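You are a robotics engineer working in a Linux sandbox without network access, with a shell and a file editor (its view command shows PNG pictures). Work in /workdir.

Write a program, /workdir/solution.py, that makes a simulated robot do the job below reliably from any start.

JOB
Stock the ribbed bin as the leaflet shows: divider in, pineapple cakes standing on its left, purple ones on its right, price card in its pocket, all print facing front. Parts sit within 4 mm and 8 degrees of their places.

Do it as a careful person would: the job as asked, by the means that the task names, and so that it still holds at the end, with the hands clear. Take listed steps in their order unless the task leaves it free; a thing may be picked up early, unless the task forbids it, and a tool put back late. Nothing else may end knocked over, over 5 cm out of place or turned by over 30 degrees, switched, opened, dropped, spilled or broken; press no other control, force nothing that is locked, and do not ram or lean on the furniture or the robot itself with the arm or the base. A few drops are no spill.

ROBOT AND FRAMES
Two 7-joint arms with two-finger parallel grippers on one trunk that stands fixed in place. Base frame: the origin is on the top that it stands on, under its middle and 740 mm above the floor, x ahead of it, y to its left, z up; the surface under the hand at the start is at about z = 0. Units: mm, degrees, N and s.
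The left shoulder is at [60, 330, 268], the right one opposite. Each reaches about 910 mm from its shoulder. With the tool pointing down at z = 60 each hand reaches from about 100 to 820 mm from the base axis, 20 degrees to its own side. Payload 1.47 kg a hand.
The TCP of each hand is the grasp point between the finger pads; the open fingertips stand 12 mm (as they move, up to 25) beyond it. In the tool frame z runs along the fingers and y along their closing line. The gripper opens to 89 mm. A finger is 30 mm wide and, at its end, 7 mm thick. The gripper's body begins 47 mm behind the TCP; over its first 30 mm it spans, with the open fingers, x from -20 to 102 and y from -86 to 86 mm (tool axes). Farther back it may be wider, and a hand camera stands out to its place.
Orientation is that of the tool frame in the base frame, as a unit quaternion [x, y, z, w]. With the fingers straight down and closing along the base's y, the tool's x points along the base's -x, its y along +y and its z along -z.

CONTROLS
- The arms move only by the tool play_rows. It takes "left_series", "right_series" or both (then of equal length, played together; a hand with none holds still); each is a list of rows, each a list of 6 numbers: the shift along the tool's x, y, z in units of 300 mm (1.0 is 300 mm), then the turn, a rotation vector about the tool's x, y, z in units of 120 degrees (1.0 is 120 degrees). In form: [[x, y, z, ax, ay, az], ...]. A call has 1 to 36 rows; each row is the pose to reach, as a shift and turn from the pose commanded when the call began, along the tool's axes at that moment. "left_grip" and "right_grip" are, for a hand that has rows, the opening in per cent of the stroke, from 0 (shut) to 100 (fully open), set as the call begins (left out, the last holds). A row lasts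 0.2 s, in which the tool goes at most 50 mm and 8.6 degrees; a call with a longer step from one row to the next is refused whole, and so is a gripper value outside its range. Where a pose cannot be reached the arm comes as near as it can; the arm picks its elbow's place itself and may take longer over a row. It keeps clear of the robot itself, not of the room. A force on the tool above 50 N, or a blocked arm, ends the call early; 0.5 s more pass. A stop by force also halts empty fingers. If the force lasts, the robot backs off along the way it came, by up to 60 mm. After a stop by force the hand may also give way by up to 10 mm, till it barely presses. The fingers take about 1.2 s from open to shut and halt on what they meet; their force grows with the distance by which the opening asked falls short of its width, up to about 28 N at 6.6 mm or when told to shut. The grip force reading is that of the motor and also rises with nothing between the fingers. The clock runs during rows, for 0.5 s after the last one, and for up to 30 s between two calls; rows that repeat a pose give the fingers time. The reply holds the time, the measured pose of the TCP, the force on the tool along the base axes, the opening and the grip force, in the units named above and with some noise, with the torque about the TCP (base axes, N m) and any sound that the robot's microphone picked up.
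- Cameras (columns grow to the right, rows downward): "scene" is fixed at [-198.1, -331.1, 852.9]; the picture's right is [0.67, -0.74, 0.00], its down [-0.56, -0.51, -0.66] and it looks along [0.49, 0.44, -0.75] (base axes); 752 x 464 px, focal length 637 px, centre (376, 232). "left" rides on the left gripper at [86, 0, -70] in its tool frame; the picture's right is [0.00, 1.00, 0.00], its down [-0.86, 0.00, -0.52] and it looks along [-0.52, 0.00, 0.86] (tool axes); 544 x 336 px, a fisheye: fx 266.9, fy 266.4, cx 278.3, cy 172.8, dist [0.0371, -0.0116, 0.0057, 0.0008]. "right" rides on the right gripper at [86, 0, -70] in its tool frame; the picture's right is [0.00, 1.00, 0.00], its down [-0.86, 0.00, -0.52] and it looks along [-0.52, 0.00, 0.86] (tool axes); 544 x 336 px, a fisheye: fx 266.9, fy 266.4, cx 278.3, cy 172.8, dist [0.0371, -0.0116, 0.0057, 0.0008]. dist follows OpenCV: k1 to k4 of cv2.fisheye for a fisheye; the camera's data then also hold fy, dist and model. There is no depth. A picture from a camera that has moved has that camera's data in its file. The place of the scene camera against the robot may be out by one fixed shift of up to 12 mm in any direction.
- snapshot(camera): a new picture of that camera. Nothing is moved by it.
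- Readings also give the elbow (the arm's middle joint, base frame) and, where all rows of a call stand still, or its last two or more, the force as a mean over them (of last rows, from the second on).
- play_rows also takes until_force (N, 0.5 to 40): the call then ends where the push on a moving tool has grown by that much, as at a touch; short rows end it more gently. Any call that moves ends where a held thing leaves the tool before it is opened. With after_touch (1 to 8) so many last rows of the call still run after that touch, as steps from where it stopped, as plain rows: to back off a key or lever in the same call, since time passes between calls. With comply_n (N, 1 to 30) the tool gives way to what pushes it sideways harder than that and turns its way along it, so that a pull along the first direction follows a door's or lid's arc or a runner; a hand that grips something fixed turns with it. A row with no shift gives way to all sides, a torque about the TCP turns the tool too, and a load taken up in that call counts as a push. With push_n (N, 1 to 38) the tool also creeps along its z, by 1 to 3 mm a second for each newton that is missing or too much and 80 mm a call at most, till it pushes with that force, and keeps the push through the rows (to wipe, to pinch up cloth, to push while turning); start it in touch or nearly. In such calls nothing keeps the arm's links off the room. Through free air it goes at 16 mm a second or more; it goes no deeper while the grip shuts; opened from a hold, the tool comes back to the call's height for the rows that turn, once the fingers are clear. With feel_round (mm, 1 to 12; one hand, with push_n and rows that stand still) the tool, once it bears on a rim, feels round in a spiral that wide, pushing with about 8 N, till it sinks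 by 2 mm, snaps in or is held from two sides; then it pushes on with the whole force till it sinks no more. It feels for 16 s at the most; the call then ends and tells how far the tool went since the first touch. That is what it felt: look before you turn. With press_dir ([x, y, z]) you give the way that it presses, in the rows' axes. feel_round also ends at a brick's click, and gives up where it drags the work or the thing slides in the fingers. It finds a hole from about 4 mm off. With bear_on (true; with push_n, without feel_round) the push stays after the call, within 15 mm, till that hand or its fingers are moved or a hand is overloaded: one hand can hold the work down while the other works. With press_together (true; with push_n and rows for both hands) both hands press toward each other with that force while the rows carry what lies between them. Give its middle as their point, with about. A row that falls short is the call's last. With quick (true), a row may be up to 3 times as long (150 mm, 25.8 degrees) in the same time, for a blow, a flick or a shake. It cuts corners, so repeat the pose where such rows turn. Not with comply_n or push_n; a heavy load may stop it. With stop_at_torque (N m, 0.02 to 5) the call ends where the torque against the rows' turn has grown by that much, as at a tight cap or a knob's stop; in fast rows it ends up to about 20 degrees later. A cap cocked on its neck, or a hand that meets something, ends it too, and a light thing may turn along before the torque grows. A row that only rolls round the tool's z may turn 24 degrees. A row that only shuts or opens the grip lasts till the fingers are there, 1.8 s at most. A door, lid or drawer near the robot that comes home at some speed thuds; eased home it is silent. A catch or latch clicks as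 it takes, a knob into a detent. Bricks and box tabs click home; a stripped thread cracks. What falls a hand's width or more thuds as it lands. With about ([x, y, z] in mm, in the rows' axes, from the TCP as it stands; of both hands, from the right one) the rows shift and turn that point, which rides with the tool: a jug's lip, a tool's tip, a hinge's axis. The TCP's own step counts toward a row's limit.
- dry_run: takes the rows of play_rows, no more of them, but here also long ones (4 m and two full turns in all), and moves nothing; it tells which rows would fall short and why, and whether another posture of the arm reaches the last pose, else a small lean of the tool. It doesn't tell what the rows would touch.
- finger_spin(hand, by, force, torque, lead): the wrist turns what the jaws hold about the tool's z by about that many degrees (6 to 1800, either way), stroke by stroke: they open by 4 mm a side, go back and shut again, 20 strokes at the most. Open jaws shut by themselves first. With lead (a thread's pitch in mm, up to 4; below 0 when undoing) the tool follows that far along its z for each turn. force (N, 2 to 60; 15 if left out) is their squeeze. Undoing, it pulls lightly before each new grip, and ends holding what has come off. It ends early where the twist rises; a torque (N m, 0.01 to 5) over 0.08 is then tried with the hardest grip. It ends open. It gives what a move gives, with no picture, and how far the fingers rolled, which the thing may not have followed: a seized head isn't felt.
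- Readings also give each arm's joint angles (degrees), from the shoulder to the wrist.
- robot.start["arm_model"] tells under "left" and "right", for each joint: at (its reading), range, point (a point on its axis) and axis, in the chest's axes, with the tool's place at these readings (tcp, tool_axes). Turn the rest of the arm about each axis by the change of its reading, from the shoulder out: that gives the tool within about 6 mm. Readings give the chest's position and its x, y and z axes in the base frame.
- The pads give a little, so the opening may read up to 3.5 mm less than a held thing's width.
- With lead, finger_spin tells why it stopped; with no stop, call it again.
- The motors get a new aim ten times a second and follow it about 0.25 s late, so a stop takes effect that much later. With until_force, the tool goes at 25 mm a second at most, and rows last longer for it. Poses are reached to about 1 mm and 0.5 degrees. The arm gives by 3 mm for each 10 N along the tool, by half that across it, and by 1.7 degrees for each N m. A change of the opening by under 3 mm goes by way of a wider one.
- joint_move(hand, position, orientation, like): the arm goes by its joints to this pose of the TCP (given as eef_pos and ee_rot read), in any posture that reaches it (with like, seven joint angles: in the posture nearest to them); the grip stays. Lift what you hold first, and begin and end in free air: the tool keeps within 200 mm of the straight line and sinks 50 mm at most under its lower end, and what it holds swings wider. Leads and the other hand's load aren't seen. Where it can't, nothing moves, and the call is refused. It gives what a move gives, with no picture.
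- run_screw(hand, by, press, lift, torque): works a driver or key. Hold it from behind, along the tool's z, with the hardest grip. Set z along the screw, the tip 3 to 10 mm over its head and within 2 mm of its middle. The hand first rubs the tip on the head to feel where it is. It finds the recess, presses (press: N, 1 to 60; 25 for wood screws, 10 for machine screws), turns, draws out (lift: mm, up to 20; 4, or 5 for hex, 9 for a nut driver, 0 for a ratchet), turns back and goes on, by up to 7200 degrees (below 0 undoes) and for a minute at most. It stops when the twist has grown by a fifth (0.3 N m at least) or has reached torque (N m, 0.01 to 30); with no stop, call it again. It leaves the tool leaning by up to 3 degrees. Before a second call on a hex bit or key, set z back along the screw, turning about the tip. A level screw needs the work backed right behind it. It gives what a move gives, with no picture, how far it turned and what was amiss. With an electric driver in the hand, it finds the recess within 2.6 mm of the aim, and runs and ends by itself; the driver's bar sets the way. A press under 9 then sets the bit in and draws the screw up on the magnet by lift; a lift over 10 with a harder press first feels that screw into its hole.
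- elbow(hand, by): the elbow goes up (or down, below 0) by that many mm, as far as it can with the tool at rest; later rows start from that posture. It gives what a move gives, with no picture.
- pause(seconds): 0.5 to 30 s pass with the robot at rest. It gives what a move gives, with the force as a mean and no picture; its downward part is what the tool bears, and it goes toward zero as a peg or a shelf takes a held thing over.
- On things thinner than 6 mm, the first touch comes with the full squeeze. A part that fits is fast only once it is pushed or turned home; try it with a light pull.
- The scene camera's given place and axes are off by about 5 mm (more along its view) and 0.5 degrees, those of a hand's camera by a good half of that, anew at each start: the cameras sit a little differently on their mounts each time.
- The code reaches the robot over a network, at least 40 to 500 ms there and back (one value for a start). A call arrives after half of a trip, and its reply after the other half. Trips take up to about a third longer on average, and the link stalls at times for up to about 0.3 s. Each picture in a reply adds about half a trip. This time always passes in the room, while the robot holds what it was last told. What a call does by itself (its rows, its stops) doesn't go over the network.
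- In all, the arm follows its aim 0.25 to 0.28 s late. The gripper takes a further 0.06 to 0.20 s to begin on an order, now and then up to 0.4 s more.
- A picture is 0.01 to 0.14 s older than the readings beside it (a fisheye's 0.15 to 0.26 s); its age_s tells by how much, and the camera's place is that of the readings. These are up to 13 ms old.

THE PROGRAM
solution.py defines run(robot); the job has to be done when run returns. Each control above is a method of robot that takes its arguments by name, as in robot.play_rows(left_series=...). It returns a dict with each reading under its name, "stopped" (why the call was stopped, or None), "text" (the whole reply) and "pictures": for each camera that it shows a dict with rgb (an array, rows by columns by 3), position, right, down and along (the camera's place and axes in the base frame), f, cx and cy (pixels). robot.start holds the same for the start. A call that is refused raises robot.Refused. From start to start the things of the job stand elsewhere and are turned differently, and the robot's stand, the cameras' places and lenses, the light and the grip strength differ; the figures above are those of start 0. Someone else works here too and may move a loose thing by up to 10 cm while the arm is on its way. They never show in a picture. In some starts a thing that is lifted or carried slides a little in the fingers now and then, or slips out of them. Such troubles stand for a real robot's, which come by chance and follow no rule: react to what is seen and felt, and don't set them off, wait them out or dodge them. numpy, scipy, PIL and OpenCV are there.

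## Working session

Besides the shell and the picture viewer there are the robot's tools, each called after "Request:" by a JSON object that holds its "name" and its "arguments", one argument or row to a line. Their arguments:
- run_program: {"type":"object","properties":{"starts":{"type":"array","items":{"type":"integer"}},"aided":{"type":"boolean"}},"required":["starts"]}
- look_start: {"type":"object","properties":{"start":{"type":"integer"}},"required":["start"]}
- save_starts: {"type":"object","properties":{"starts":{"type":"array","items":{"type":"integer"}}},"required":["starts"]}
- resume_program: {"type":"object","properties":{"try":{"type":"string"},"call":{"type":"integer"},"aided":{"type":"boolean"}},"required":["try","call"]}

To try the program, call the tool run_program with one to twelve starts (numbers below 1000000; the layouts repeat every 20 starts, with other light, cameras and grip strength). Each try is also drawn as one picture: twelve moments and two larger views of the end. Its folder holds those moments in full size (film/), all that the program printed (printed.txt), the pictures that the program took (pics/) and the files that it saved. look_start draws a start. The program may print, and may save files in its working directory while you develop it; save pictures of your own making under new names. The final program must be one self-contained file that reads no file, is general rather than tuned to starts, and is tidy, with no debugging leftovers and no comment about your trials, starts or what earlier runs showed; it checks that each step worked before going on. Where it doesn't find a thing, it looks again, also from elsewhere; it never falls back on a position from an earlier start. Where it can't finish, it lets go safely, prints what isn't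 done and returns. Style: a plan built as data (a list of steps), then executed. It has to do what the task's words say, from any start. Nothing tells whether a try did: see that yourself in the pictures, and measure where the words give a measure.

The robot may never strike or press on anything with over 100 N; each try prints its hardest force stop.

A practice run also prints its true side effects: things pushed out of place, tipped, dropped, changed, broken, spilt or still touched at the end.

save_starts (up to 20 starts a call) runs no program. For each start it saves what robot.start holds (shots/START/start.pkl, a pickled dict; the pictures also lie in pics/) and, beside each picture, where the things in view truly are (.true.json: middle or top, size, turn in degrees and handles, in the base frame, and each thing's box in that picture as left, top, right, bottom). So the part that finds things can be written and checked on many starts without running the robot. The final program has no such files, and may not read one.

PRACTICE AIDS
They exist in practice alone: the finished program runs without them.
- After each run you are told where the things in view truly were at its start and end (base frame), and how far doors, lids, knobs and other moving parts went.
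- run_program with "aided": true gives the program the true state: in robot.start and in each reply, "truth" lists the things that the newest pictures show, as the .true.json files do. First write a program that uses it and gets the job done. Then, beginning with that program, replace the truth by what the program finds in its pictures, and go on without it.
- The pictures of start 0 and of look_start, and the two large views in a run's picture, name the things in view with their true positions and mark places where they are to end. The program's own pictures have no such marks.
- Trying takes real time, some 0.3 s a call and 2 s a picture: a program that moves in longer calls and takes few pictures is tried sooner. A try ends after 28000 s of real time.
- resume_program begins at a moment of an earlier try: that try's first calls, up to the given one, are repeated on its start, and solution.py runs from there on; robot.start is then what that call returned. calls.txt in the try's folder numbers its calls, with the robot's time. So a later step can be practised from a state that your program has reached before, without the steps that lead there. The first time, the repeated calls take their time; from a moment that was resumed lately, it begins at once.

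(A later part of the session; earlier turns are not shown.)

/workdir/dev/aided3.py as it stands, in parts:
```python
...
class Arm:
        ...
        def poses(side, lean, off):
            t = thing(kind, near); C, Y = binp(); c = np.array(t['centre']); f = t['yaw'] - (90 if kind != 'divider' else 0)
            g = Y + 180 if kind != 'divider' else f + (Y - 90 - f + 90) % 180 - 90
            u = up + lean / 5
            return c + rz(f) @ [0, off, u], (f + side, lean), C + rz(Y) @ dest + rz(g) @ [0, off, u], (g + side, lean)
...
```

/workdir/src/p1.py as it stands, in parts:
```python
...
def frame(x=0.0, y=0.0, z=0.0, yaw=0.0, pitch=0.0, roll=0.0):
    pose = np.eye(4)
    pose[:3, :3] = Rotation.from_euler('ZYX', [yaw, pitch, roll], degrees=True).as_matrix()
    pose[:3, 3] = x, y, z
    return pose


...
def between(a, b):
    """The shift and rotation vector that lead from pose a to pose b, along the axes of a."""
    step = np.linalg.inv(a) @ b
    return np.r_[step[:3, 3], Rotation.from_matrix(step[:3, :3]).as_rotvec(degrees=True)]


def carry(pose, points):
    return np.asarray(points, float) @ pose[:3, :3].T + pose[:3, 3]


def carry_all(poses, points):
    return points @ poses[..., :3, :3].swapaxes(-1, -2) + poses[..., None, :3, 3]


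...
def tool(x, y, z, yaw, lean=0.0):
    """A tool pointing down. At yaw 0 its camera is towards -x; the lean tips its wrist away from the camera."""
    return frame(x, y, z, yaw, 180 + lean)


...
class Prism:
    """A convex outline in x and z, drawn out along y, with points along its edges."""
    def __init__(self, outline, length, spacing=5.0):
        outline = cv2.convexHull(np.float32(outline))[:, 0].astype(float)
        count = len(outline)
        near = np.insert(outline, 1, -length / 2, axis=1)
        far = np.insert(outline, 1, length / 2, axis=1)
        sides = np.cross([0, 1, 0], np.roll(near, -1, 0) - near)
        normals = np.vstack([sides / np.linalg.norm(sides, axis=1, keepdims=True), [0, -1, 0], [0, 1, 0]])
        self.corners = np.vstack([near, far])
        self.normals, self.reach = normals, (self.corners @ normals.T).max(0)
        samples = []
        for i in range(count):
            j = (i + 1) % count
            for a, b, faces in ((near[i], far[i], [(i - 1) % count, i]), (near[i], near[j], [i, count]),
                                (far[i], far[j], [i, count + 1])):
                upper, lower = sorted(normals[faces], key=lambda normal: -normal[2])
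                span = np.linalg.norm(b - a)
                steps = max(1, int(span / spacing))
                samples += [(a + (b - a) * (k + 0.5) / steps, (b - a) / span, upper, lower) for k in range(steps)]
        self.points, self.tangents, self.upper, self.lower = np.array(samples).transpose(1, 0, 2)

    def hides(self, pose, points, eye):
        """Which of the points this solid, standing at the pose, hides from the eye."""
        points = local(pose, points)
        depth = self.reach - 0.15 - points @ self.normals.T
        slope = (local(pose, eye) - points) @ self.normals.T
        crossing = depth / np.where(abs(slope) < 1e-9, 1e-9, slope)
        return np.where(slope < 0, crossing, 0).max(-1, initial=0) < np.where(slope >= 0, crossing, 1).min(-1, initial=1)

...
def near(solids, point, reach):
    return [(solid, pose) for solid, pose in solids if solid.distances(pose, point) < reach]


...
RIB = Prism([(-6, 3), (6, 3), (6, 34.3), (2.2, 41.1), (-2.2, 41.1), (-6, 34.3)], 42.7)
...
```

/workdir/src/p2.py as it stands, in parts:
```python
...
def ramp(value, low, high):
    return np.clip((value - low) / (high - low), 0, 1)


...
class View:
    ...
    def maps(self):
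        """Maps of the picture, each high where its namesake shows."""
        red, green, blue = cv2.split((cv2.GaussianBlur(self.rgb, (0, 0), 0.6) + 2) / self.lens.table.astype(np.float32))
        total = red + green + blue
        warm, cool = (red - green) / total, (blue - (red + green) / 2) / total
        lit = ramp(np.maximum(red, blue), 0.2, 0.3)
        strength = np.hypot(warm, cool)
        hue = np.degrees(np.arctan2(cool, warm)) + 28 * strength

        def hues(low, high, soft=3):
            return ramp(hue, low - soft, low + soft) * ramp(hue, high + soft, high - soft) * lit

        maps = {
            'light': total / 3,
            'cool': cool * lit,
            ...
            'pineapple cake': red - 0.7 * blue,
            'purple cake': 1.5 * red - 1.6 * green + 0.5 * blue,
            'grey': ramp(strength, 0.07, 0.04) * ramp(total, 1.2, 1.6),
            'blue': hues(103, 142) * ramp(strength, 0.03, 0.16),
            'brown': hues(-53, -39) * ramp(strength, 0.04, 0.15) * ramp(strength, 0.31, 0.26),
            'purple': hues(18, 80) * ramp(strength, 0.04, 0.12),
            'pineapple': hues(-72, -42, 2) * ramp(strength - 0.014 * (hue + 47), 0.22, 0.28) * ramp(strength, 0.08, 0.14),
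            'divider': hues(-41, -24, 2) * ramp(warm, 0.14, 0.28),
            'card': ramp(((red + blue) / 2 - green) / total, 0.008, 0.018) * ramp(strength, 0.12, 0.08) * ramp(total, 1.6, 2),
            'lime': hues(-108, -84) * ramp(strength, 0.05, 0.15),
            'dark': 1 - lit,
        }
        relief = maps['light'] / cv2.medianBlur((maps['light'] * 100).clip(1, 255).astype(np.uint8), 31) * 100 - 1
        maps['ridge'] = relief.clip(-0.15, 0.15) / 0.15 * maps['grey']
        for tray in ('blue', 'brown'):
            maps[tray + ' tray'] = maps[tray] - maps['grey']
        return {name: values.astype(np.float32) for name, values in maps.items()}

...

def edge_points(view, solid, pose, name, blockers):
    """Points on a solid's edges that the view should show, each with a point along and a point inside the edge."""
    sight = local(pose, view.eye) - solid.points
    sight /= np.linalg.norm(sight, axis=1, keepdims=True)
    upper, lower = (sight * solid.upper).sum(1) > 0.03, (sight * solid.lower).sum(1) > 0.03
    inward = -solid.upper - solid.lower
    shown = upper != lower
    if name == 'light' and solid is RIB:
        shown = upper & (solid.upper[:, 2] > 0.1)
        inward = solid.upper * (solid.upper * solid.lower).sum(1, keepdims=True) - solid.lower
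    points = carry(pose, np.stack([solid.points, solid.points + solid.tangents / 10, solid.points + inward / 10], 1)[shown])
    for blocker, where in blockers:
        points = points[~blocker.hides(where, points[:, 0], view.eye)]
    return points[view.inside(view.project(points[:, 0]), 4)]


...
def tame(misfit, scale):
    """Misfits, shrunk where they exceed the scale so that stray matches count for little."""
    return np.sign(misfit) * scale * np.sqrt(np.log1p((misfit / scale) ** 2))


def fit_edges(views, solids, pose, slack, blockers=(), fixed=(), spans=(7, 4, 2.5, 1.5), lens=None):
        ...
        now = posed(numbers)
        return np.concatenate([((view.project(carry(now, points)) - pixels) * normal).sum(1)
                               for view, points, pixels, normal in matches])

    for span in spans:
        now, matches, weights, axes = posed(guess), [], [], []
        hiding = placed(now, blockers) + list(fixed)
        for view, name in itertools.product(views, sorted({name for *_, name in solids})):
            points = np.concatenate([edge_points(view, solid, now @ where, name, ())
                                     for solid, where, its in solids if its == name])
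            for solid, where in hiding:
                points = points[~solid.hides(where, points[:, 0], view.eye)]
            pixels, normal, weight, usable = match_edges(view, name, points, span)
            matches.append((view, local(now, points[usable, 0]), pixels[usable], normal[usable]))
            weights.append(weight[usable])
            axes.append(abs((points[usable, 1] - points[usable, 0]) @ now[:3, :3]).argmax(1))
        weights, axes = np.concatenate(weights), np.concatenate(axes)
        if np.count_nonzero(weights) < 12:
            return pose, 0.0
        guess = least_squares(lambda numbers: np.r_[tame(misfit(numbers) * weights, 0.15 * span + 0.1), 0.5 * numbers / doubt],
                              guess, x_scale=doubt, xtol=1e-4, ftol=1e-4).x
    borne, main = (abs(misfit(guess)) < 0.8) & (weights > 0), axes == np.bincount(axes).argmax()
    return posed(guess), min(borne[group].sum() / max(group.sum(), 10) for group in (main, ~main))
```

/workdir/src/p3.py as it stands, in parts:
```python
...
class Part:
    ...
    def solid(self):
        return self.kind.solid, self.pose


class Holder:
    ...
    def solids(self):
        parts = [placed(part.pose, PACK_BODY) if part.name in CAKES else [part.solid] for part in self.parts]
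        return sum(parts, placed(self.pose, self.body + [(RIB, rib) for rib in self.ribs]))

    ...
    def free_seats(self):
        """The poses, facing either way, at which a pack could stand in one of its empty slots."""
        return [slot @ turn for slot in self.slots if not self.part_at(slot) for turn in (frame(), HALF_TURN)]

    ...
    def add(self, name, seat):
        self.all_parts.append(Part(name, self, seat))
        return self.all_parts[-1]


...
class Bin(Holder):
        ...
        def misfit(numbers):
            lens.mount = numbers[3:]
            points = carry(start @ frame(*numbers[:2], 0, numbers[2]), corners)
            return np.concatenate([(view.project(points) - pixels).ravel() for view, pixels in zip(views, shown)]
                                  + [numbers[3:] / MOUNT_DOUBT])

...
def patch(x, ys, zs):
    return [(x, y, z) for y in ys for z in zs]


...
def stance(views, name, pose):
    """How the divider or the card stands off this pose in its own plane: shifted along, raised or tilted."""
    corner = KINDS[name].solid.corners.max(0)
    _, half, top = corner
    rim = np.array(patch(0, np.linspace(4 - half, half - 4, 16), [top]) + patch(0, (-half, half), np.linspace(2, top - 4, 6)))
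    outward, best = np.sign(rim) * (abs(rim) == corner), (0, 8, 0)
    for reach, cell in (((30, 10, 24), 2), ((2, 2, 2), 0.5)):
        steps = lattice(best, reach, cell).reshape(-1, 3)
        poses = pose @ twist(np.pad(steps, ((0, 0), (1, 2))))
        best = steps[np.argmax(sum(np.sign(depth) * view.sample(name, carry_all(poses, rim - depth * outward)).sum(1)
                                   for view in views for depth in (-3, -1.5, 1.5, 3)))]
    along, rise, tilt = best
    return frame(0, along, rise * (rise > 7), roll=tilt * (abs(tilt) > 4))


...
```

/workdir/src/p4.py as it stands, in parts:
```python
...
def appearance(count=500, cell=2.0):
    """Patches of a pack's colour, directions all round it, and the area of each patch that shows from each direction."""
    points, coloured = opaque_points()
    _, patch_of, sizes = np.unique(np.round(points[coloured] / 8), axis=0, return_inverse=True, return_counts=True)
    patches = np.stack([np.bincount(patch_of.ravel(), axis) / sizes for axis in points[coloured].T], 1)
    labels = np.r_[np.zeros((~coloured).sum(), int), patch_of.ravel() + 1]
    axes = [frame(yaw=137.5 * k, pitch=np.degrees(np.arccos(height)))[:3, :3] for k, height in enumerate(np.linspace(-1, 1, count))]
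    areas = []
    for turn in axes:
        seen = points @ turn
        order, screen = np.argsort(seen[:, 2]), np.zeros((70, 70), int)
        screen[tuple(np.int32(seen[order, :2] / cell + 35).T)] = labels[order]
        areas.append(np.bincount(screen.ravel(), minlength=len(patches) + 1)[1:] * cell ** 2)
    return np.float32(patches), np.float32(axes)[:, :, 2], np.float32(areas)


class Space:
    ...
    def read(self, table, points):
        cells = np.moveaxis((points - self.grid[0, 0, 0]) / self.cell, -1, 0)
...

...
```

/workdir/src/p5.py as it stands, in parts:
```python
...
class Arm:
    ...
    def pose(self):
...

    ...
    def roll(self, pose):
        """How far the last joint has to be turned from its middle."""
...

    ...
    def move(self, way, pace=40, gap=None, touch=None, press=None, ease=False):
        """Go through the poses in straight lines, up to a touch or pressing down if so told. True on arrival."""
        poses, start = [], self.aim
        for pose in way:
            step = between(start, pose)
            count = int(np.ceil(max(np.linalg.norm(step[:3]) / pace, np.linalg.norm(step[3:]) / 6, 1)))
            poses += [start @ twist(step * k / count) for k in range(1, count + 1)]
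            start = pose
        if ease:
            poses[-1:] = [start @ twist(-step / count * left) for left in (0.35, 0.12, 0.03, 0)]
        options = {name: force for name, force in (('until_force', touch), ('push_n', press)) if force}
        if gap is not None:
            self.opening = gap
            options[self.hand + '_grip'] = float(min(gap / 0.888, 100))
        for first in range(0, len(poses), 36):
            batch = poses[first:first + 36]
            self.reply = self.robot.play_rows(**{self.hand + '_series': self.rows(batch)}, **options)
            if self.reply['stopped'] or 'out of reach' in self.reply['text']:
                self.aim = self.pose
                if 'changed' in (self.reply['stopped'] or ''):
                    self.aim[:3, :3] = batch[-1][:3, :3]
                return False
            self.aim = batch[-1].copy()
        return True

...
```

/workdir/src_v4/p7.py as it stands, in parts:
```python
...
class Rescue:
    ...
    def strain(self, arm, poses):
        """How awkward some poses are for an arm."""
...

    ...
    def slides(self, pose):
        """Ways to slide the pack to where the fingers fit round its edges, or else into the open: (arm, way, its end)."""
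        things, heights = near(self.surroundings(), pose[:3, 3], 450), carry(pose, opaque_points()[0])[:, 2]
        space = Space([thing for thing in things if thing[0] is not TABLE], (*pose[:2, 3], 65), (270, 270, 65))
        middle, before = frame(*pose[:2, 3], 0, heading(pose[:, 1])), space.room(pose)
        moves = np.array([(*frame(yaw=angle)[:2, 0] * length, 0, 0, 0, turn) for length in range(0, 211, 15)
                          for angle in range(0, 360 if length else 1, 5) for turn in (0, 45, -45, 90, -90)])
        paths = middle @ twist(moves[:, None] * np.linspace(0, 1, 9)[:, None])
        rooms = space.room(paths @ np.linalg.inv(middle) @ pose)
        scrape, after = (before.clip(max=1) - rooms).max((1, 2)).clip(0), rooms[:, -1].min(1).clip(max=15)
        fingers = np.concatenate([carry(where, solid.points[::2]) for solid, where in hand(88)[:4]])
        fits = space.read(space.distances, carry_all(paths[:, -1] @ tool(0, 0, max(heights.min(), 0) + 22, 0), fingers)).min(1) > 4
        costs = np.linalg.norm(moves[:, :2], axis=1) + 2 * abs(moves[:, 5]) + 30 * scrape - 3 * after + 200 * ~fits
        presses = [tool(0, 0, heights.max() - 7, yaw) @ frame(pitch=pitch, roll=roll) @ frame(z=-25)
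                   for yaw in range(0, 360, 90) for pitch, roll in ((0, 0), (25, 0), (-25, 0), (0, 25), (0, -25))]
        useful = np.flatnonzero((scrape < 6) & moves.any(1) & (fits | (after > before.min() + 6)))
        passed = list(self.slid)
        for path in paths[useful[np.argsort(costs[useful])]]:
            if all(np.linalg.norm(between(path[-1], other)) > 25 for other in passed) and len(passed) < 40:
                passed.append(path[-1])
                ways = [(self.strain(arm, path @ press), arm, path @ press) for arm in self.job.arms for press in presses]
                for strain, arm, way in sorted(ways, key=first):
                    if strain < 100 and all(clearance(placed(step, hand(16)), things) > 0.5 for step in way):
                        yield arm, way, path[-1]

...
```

```bash
cd /workdir/src; python - <<'E'
def sub(f,*pairs):
    p=open(f).read()
    for a,b in pairs:
        assert a in p,(f,a); p=p.replace(a,b)
    open(f,'w').write(p)
sub('p1.py',
("near = np.insert(outline, 1, -length / 2, axis=1)","right = np.insert(outline, 1, -length / 2, axis=1)"),
("far = np.insert(outline, 1, length / 2, axis=1)","left = np.insert(outline, 1, length / 2, axis=1)"),
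("np.roll(near, -1, 0) - near","np.roll(right, -1, 0) - right"),
("np.vstack([near, far])","np.vstack([right, left])"),
("""((near[i], far[i], [(i - 1) % count, i]), (near[i], near[j], [i, count]),
                                (far[i], far[j], [i, count + 1])):""","""((right[i], left[i], [(i - 1) % count, i]), (right[i], right[j], [i, count]),
                                (left[i], left[j], [i, count + 1])):"""))
sub('p2.py',
("def edge_points(view, solid, pose, name, blockers):","def edge_points(view, solid, pose, name):"),
("""    for blocker, where in blockers:
        points = points[~blocker.hides(where, points[:, 0], view.eye)]
""",""),
("edge_points(view, solid, now @ where, name, ())","edge_points(view, solid, now @ where, name)"),
("""    if name == 'light' and solid is RIB:""","""    if solid is RIB:"""),
("""            'card': ramp(((red + blue) / 2 - green) / total, 0.008, 0.018) * ramp(strength, 0.12, 0.08) * ramp(total, 1.6, 2),
""","""            'card': ramp(lilac, 0.008, 0.018) * ramp(strength, 0.12, 0.08) * ramp(total, 1.6, 2),
"""),
("""        lit = ramp(np.maximum(red, blue), 0.2, 0.3)
""","""        lilac = ((red + blue) / 2 - green) / total
        lit = ramp(np.maximum(red, blue), 0.2, 0.3)
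"""),
("""        guess = least_squares(lambda numbers: np.r_[tame(misfit(numbers) * weights, 0.15 * span + 0.1), 0.5 * numbers / doubt],
                              guess, x_scale=doubt, xtol=1e-4, ftol=1e-4).x
""","""        scale = 0.15 * span + 0.1
        guess = least_squares(lambda numbers: np.r_[tame(misfit(numbers) * weights, scale), 0.5 * numbers / doubt],
                              guess, x_scale=doubt, xtol=1e-4, ftol=1e-4).x
"""))
sub('p2.py',("def edge_points(view, solid, pose, name):","def edge_points(view, solid, pose):"),("edge_points(view, solid, now @ where, name)","edge_points(view, solid, now @ where)"))
sub('p3.py',("""    rim = np.array(patch(0, np.linspace(4 - half, half - 4, 16), [top]) + patch(0, (-half, half), np.linspace(2, top - 4, 6)))
""","""    rim = np.array(patch(0, np.linspace(4 - half, half - 4, 16), [top])
                   + patch(0, (-half, half), np.linspace(2, top - 4, 6)))
"""))
sub('p4.py',("""    axes = [frame(yaw=137.5 * k, pitch=np.degrees(np.arccos(height)))[:3, :3] for k, height in enumerate(np.linspace(-1, 1, count))]
""","""    axes = [frame(yaw=137.5 * k, pitch=np.degrees(np.arccos(height)))[:3, :3]
            for k, height in enumerate(np.linspace(-1, 1, count))]
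"""))
sub('p5.py',("""        for first in range(0, len(poses), 36):
            batch = poses[first:first + 36]
""","""        for done in range(0, len(poses), 36):
            batch = poses[done:done + 36]
"""))
sub('p7.py',("""        fits = space.read(space.distances, carry_all(paths[:, -1] @ tool(0, 0, max(heights.min(), 0) + 22, 0), fingers)).min(1) > 4
""","""        across = paths[:, -1] @ tool(0, 0, max(heights.min(), 0) + 22, 0)
        fits = space.read(space.distances, carry_all(across, fingers)).min(1) > 4
"""))
E
awk 'length>120{print FILENAME": "FNR": "length": "$0}' p?.py | cut -c1-60 | wc -l; awk 'length>120{print FILENAME": "FNR": "$0}' p?.py; cat drop.py
```

```text
16
p1.py: 129:         return np.where(slope < 0, crossing, 0).max(-1, initial=0) < np.where(slope >= 0, crossing, 1).min(-1, initial=1)
p1.py: 178:     finger = Prism([(inner, tip), (inner + 7, tip), (inner + 12, tip - 9), (inner + 12, tip - 42), (inner, tip - 42)], 32)
p2.py: 93:             'pineapple': hues(-72, -42, 2) * ramp(strength - 0.014 * (hue + 47), 0.22, 0.28) * ramp(strength, 0.08, 0.14),
p2.py: 141:     points = carry(pose, np.stack([solid.points, solid.points + solid.tangents / 10, solid.points + inward / 10], 1)[shown])
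p2.py: 170:     """Lay a thing's edges onto the views. Returns its pose and the share of edges borne out, both lengthwise and across.
p4.py: 6:     """Points close together on the cake and on the parts of the film that aren't clear, and which of them are coloured."""
p4.py: 20:     """Patches of a pack's colour, directions all round it, and the area of each patch that shows from each direction."""
p4.py: 81:         opaque = [part.solid for part in parts] + [(RIB, holder.pose @ rib) for holder in holders for rib in holder.ribs]
p4.py: 85:         """For each pose, the area of colour that the views bear out less the area that they deny. Low and free is better."""
p5.py: 97:             self.reply = self.robot.joint_move(hand=self.hand, position=pose[:3, 3].tolist(), like=list(map(float, like)),
p6.py: 321:         """Carry the held part to over a seat and see where the holder is now. False if that fails or the part is lost."""
p7.py: 100:             if any((abs(between(holder.pose @ seat, pose)) < (7, 12, 7, 7, 14, 9)).all() for seat in holder.free_seats()):
p7.py: 174:         """Ways to slide the pack to where the fingers fit round its edges, or else into the open: (arm, way, its end)."""
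p7.py: 194:                 ways = [(self.strain(arm, path @ press), arm, path @ press) for arm in self.job.arms for press in presses]
p7.py: 235:         """Show the held pack to both cameras. Returns the pose of the tool in the pack's frame, or None if it's lost."""
p7.py: 254:         """The other hand takes the pack by its faces, as nearly from its top as there is room for. Returns that grasp."""


# ================================================================ development only: let packs fall on purpose
_place, _dropped = Job.place, set()
def _dropping(job, part, hold, holder, seat):
    arm, key = job.arm, len(job.steps_left())
    rng = np.random.default_rng([key, int(abs(arm.robot.start['right_wrist_force'][0]) * 100), int(job.bin.pose[0, 3] * 10)])
    if part.name in CAKES and holder is job.bin and key not in _dropped and rng.random() < DROP_RATE:
        _dropped.add(key)
        height = CLEAR + part.kind.middle + hold.grasp[2, 3]; arm.rise(height)
        a, b = arm.aim, at_height(holder.pose @ seat @ hold.grasp, height)
        f = float(np.clip(rng.uniform(-1.2, 1.2), 0, 1))
        ya = arm.bearing(a) - arm.roll(a) - 180; yb = arm.bearing(b) - arm.roll(b) - 180
        p = frame(*(a[:3, 3] * (1 - f) + b[:3, 3] * f), f * (yb - ya)) @ frame(*-a[:3, 3]) @ a
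        p = p @ twist([0, rng.choice([-1, 1]) * rng.uniform(4, 14), 0, rng.normal() * 5, rng.normal() * 3, rng.normal() * 3])
        if arm.travel(p):
            arm.move([arm.aim] * 4, gap=50); arm.grip(0); print('    DROP at f=%.2f' % f, _p(p)); return False
    return _place(job, part, hold, holder, seat)
Job.place = _dropping
DROP_RATE = 0.5
```

```bash
cd /workdir/src; cat > sub.py <<'E'
def sub(f,*pairs):
    p=open(f).read()
    for a,b in pairs:
        assert a in p,(f,a); p=p.replace(a,b)
    open(f,'w').write(p)
E
python - <<'E'
from sub import sub
sub('p1.py',
("""        return np.where(slope < 0, crossing, 0).max(-1, initial=0) < np.where(slope >= 0, crossing, 1).min(-1, initial=1)
""","""        enters, leaves = np.where(slope < 0, crossing, 0), np.where(slope >= 0, crossing, 1)
        return enters.max(-1, initial=0) < leaves.min(-1, initial=1)
"""),
("""    finger = Prism([(inner, tip), (inner + 7, tip), (inner + 12, tip - 9), (inner + 12, tip - 42), (inner, tip - 42)], 32)
""","""    finger = Prism(np.add([(0, 0), (7, 0), (12, -9), (12, -42), (0, -42)], (inner, tip)), 32)
"""))
sub('p2.py',
("""            'pineapple': hues(-72, -42, 2) * ramp(strength - 0.014 * (hue + 47), 0.22, 0.28) * ramp(strength, 0.08, 0.14),
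""","""            'pineapple': (hues(-72, -42, 2) * ramp(strength - 0.014 * (hue + 47), 0.22, 0.28)
                          * ramp(strength, 0.08, 0.14)),
"""),
("""    points = carry(pose, np.stack([solid.points, solid.points + solid.tangents / 10, solid.points + inward / 10], 1)[shown])
""","""    steps = np.stack([np.zeros_like(inward), solid.tangents, inward], 1) / 10
    points = carry(pose, (solid.points[:, None] + steps)[shown])
"""),
("Returns its pose and the share of edges borne out, both lengthwise and across.","Returns its pose and the share of edges borne out in both directions."))
sub('p4.py',
("Points close together on the cake and on the parts of the film that aren't clear, and which of them are coloured.","Points close together on the cake and on the printed or white film, and which of them are coloured."),
("and the area of each patch that shows from each direction.","and the area that each patch shows in each direction."),
("""        opaque = [part.solid for part in parts] + [(RIB, holder.pose @ rib) for holder in holders for rib in holder.ribs]
""","""        opaque = [part.solid for part in parts]
        opaque += [(RIB, holder.pose @ rib) for holder in holders for rib in holder.ribs]
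"""),
("For each pose, the area of colour that the views bear out less the area that they deny. Low and free is better.","For each pose, the area of colour borne out less the area denied; lying high or in a solid counts against it."),)
sub('p4.py',("For each pose, the area of colour borne out less the area denied; lying high or in a solid counts against it.","For each pose, the area of colour borne out, less the area denied, its height and its depth in solids."))
sub('p5.py',
("""            self.reply = self.robot.joint_move(hand=self.hand, position=pose[:3, 3].tolist(), like=list(map(float, like)),
                                               orientation=Rotation.from_matrix(pose[:3, :3]).as_quat().tolist())
""","""            self.reply = self.robot.joint_move(hand=self.hand, position=pose[:3, 3].tolist(),
                                               orientation=Rotation.from_matrix(pose[:3, :3]).as_quat().tolist(),
                                               like=[float(angle) for angle in like])
"""))
sub('p6.py',("Carry the held part to over a seat and see where the holder is now. False if that fails or the part is lost.","Carry the held part over a seat and see where the holder is now. False if that fails or the part is lost."))
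sub('p7.py',
("""            if any((abs(between(holder.pose @ seat, pose)) < (7, 12, 7, 7, 14, 9)).all() for seat in holder.free_seats()):
""","""            offsets = [abs(between(holder.pose @ seat, pose)) for seat in holder.free_seats()]
            if any((offset < (7, 12, 7, 7, 14, 9)).all() for offset in offsets):
"""),
("Ways to slide the pack to where the fingers fit round its edges, or else into the open: (arm, way, its end).","Ways to slide the pack to where the fingers fit round it, or else into the open: (arm, way, its end)."),
("""                ways = [(self.strain(arm, path @ press), arm, path @ press) for arm in self.job.arms for press in presses]
""","""                ways = [(self.strain(arm, path @ press), arm, path @ press)
                        for arm in self.job.arms for press in presses]
"""),
("Show the held pack to both cameras. Returns the pose of the tool in the pack's frame, or None if it's lost.","Show the held pack to both cameras. Returns the tool's pose in the pack's frame, or None if it is lost."),
("The other hand takes the pack by its faces, as nearly from its top as there is room for. Returns that grasp.","The other hand takes the pack by its faces, as near its top as there is room for. Returns that grasp."))
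E
awk 'length>120{print FILENAME": "FNR": "$0}' p?.py; ./build.sh spy.py
```

```text
1674 /workdir/solution.py
```

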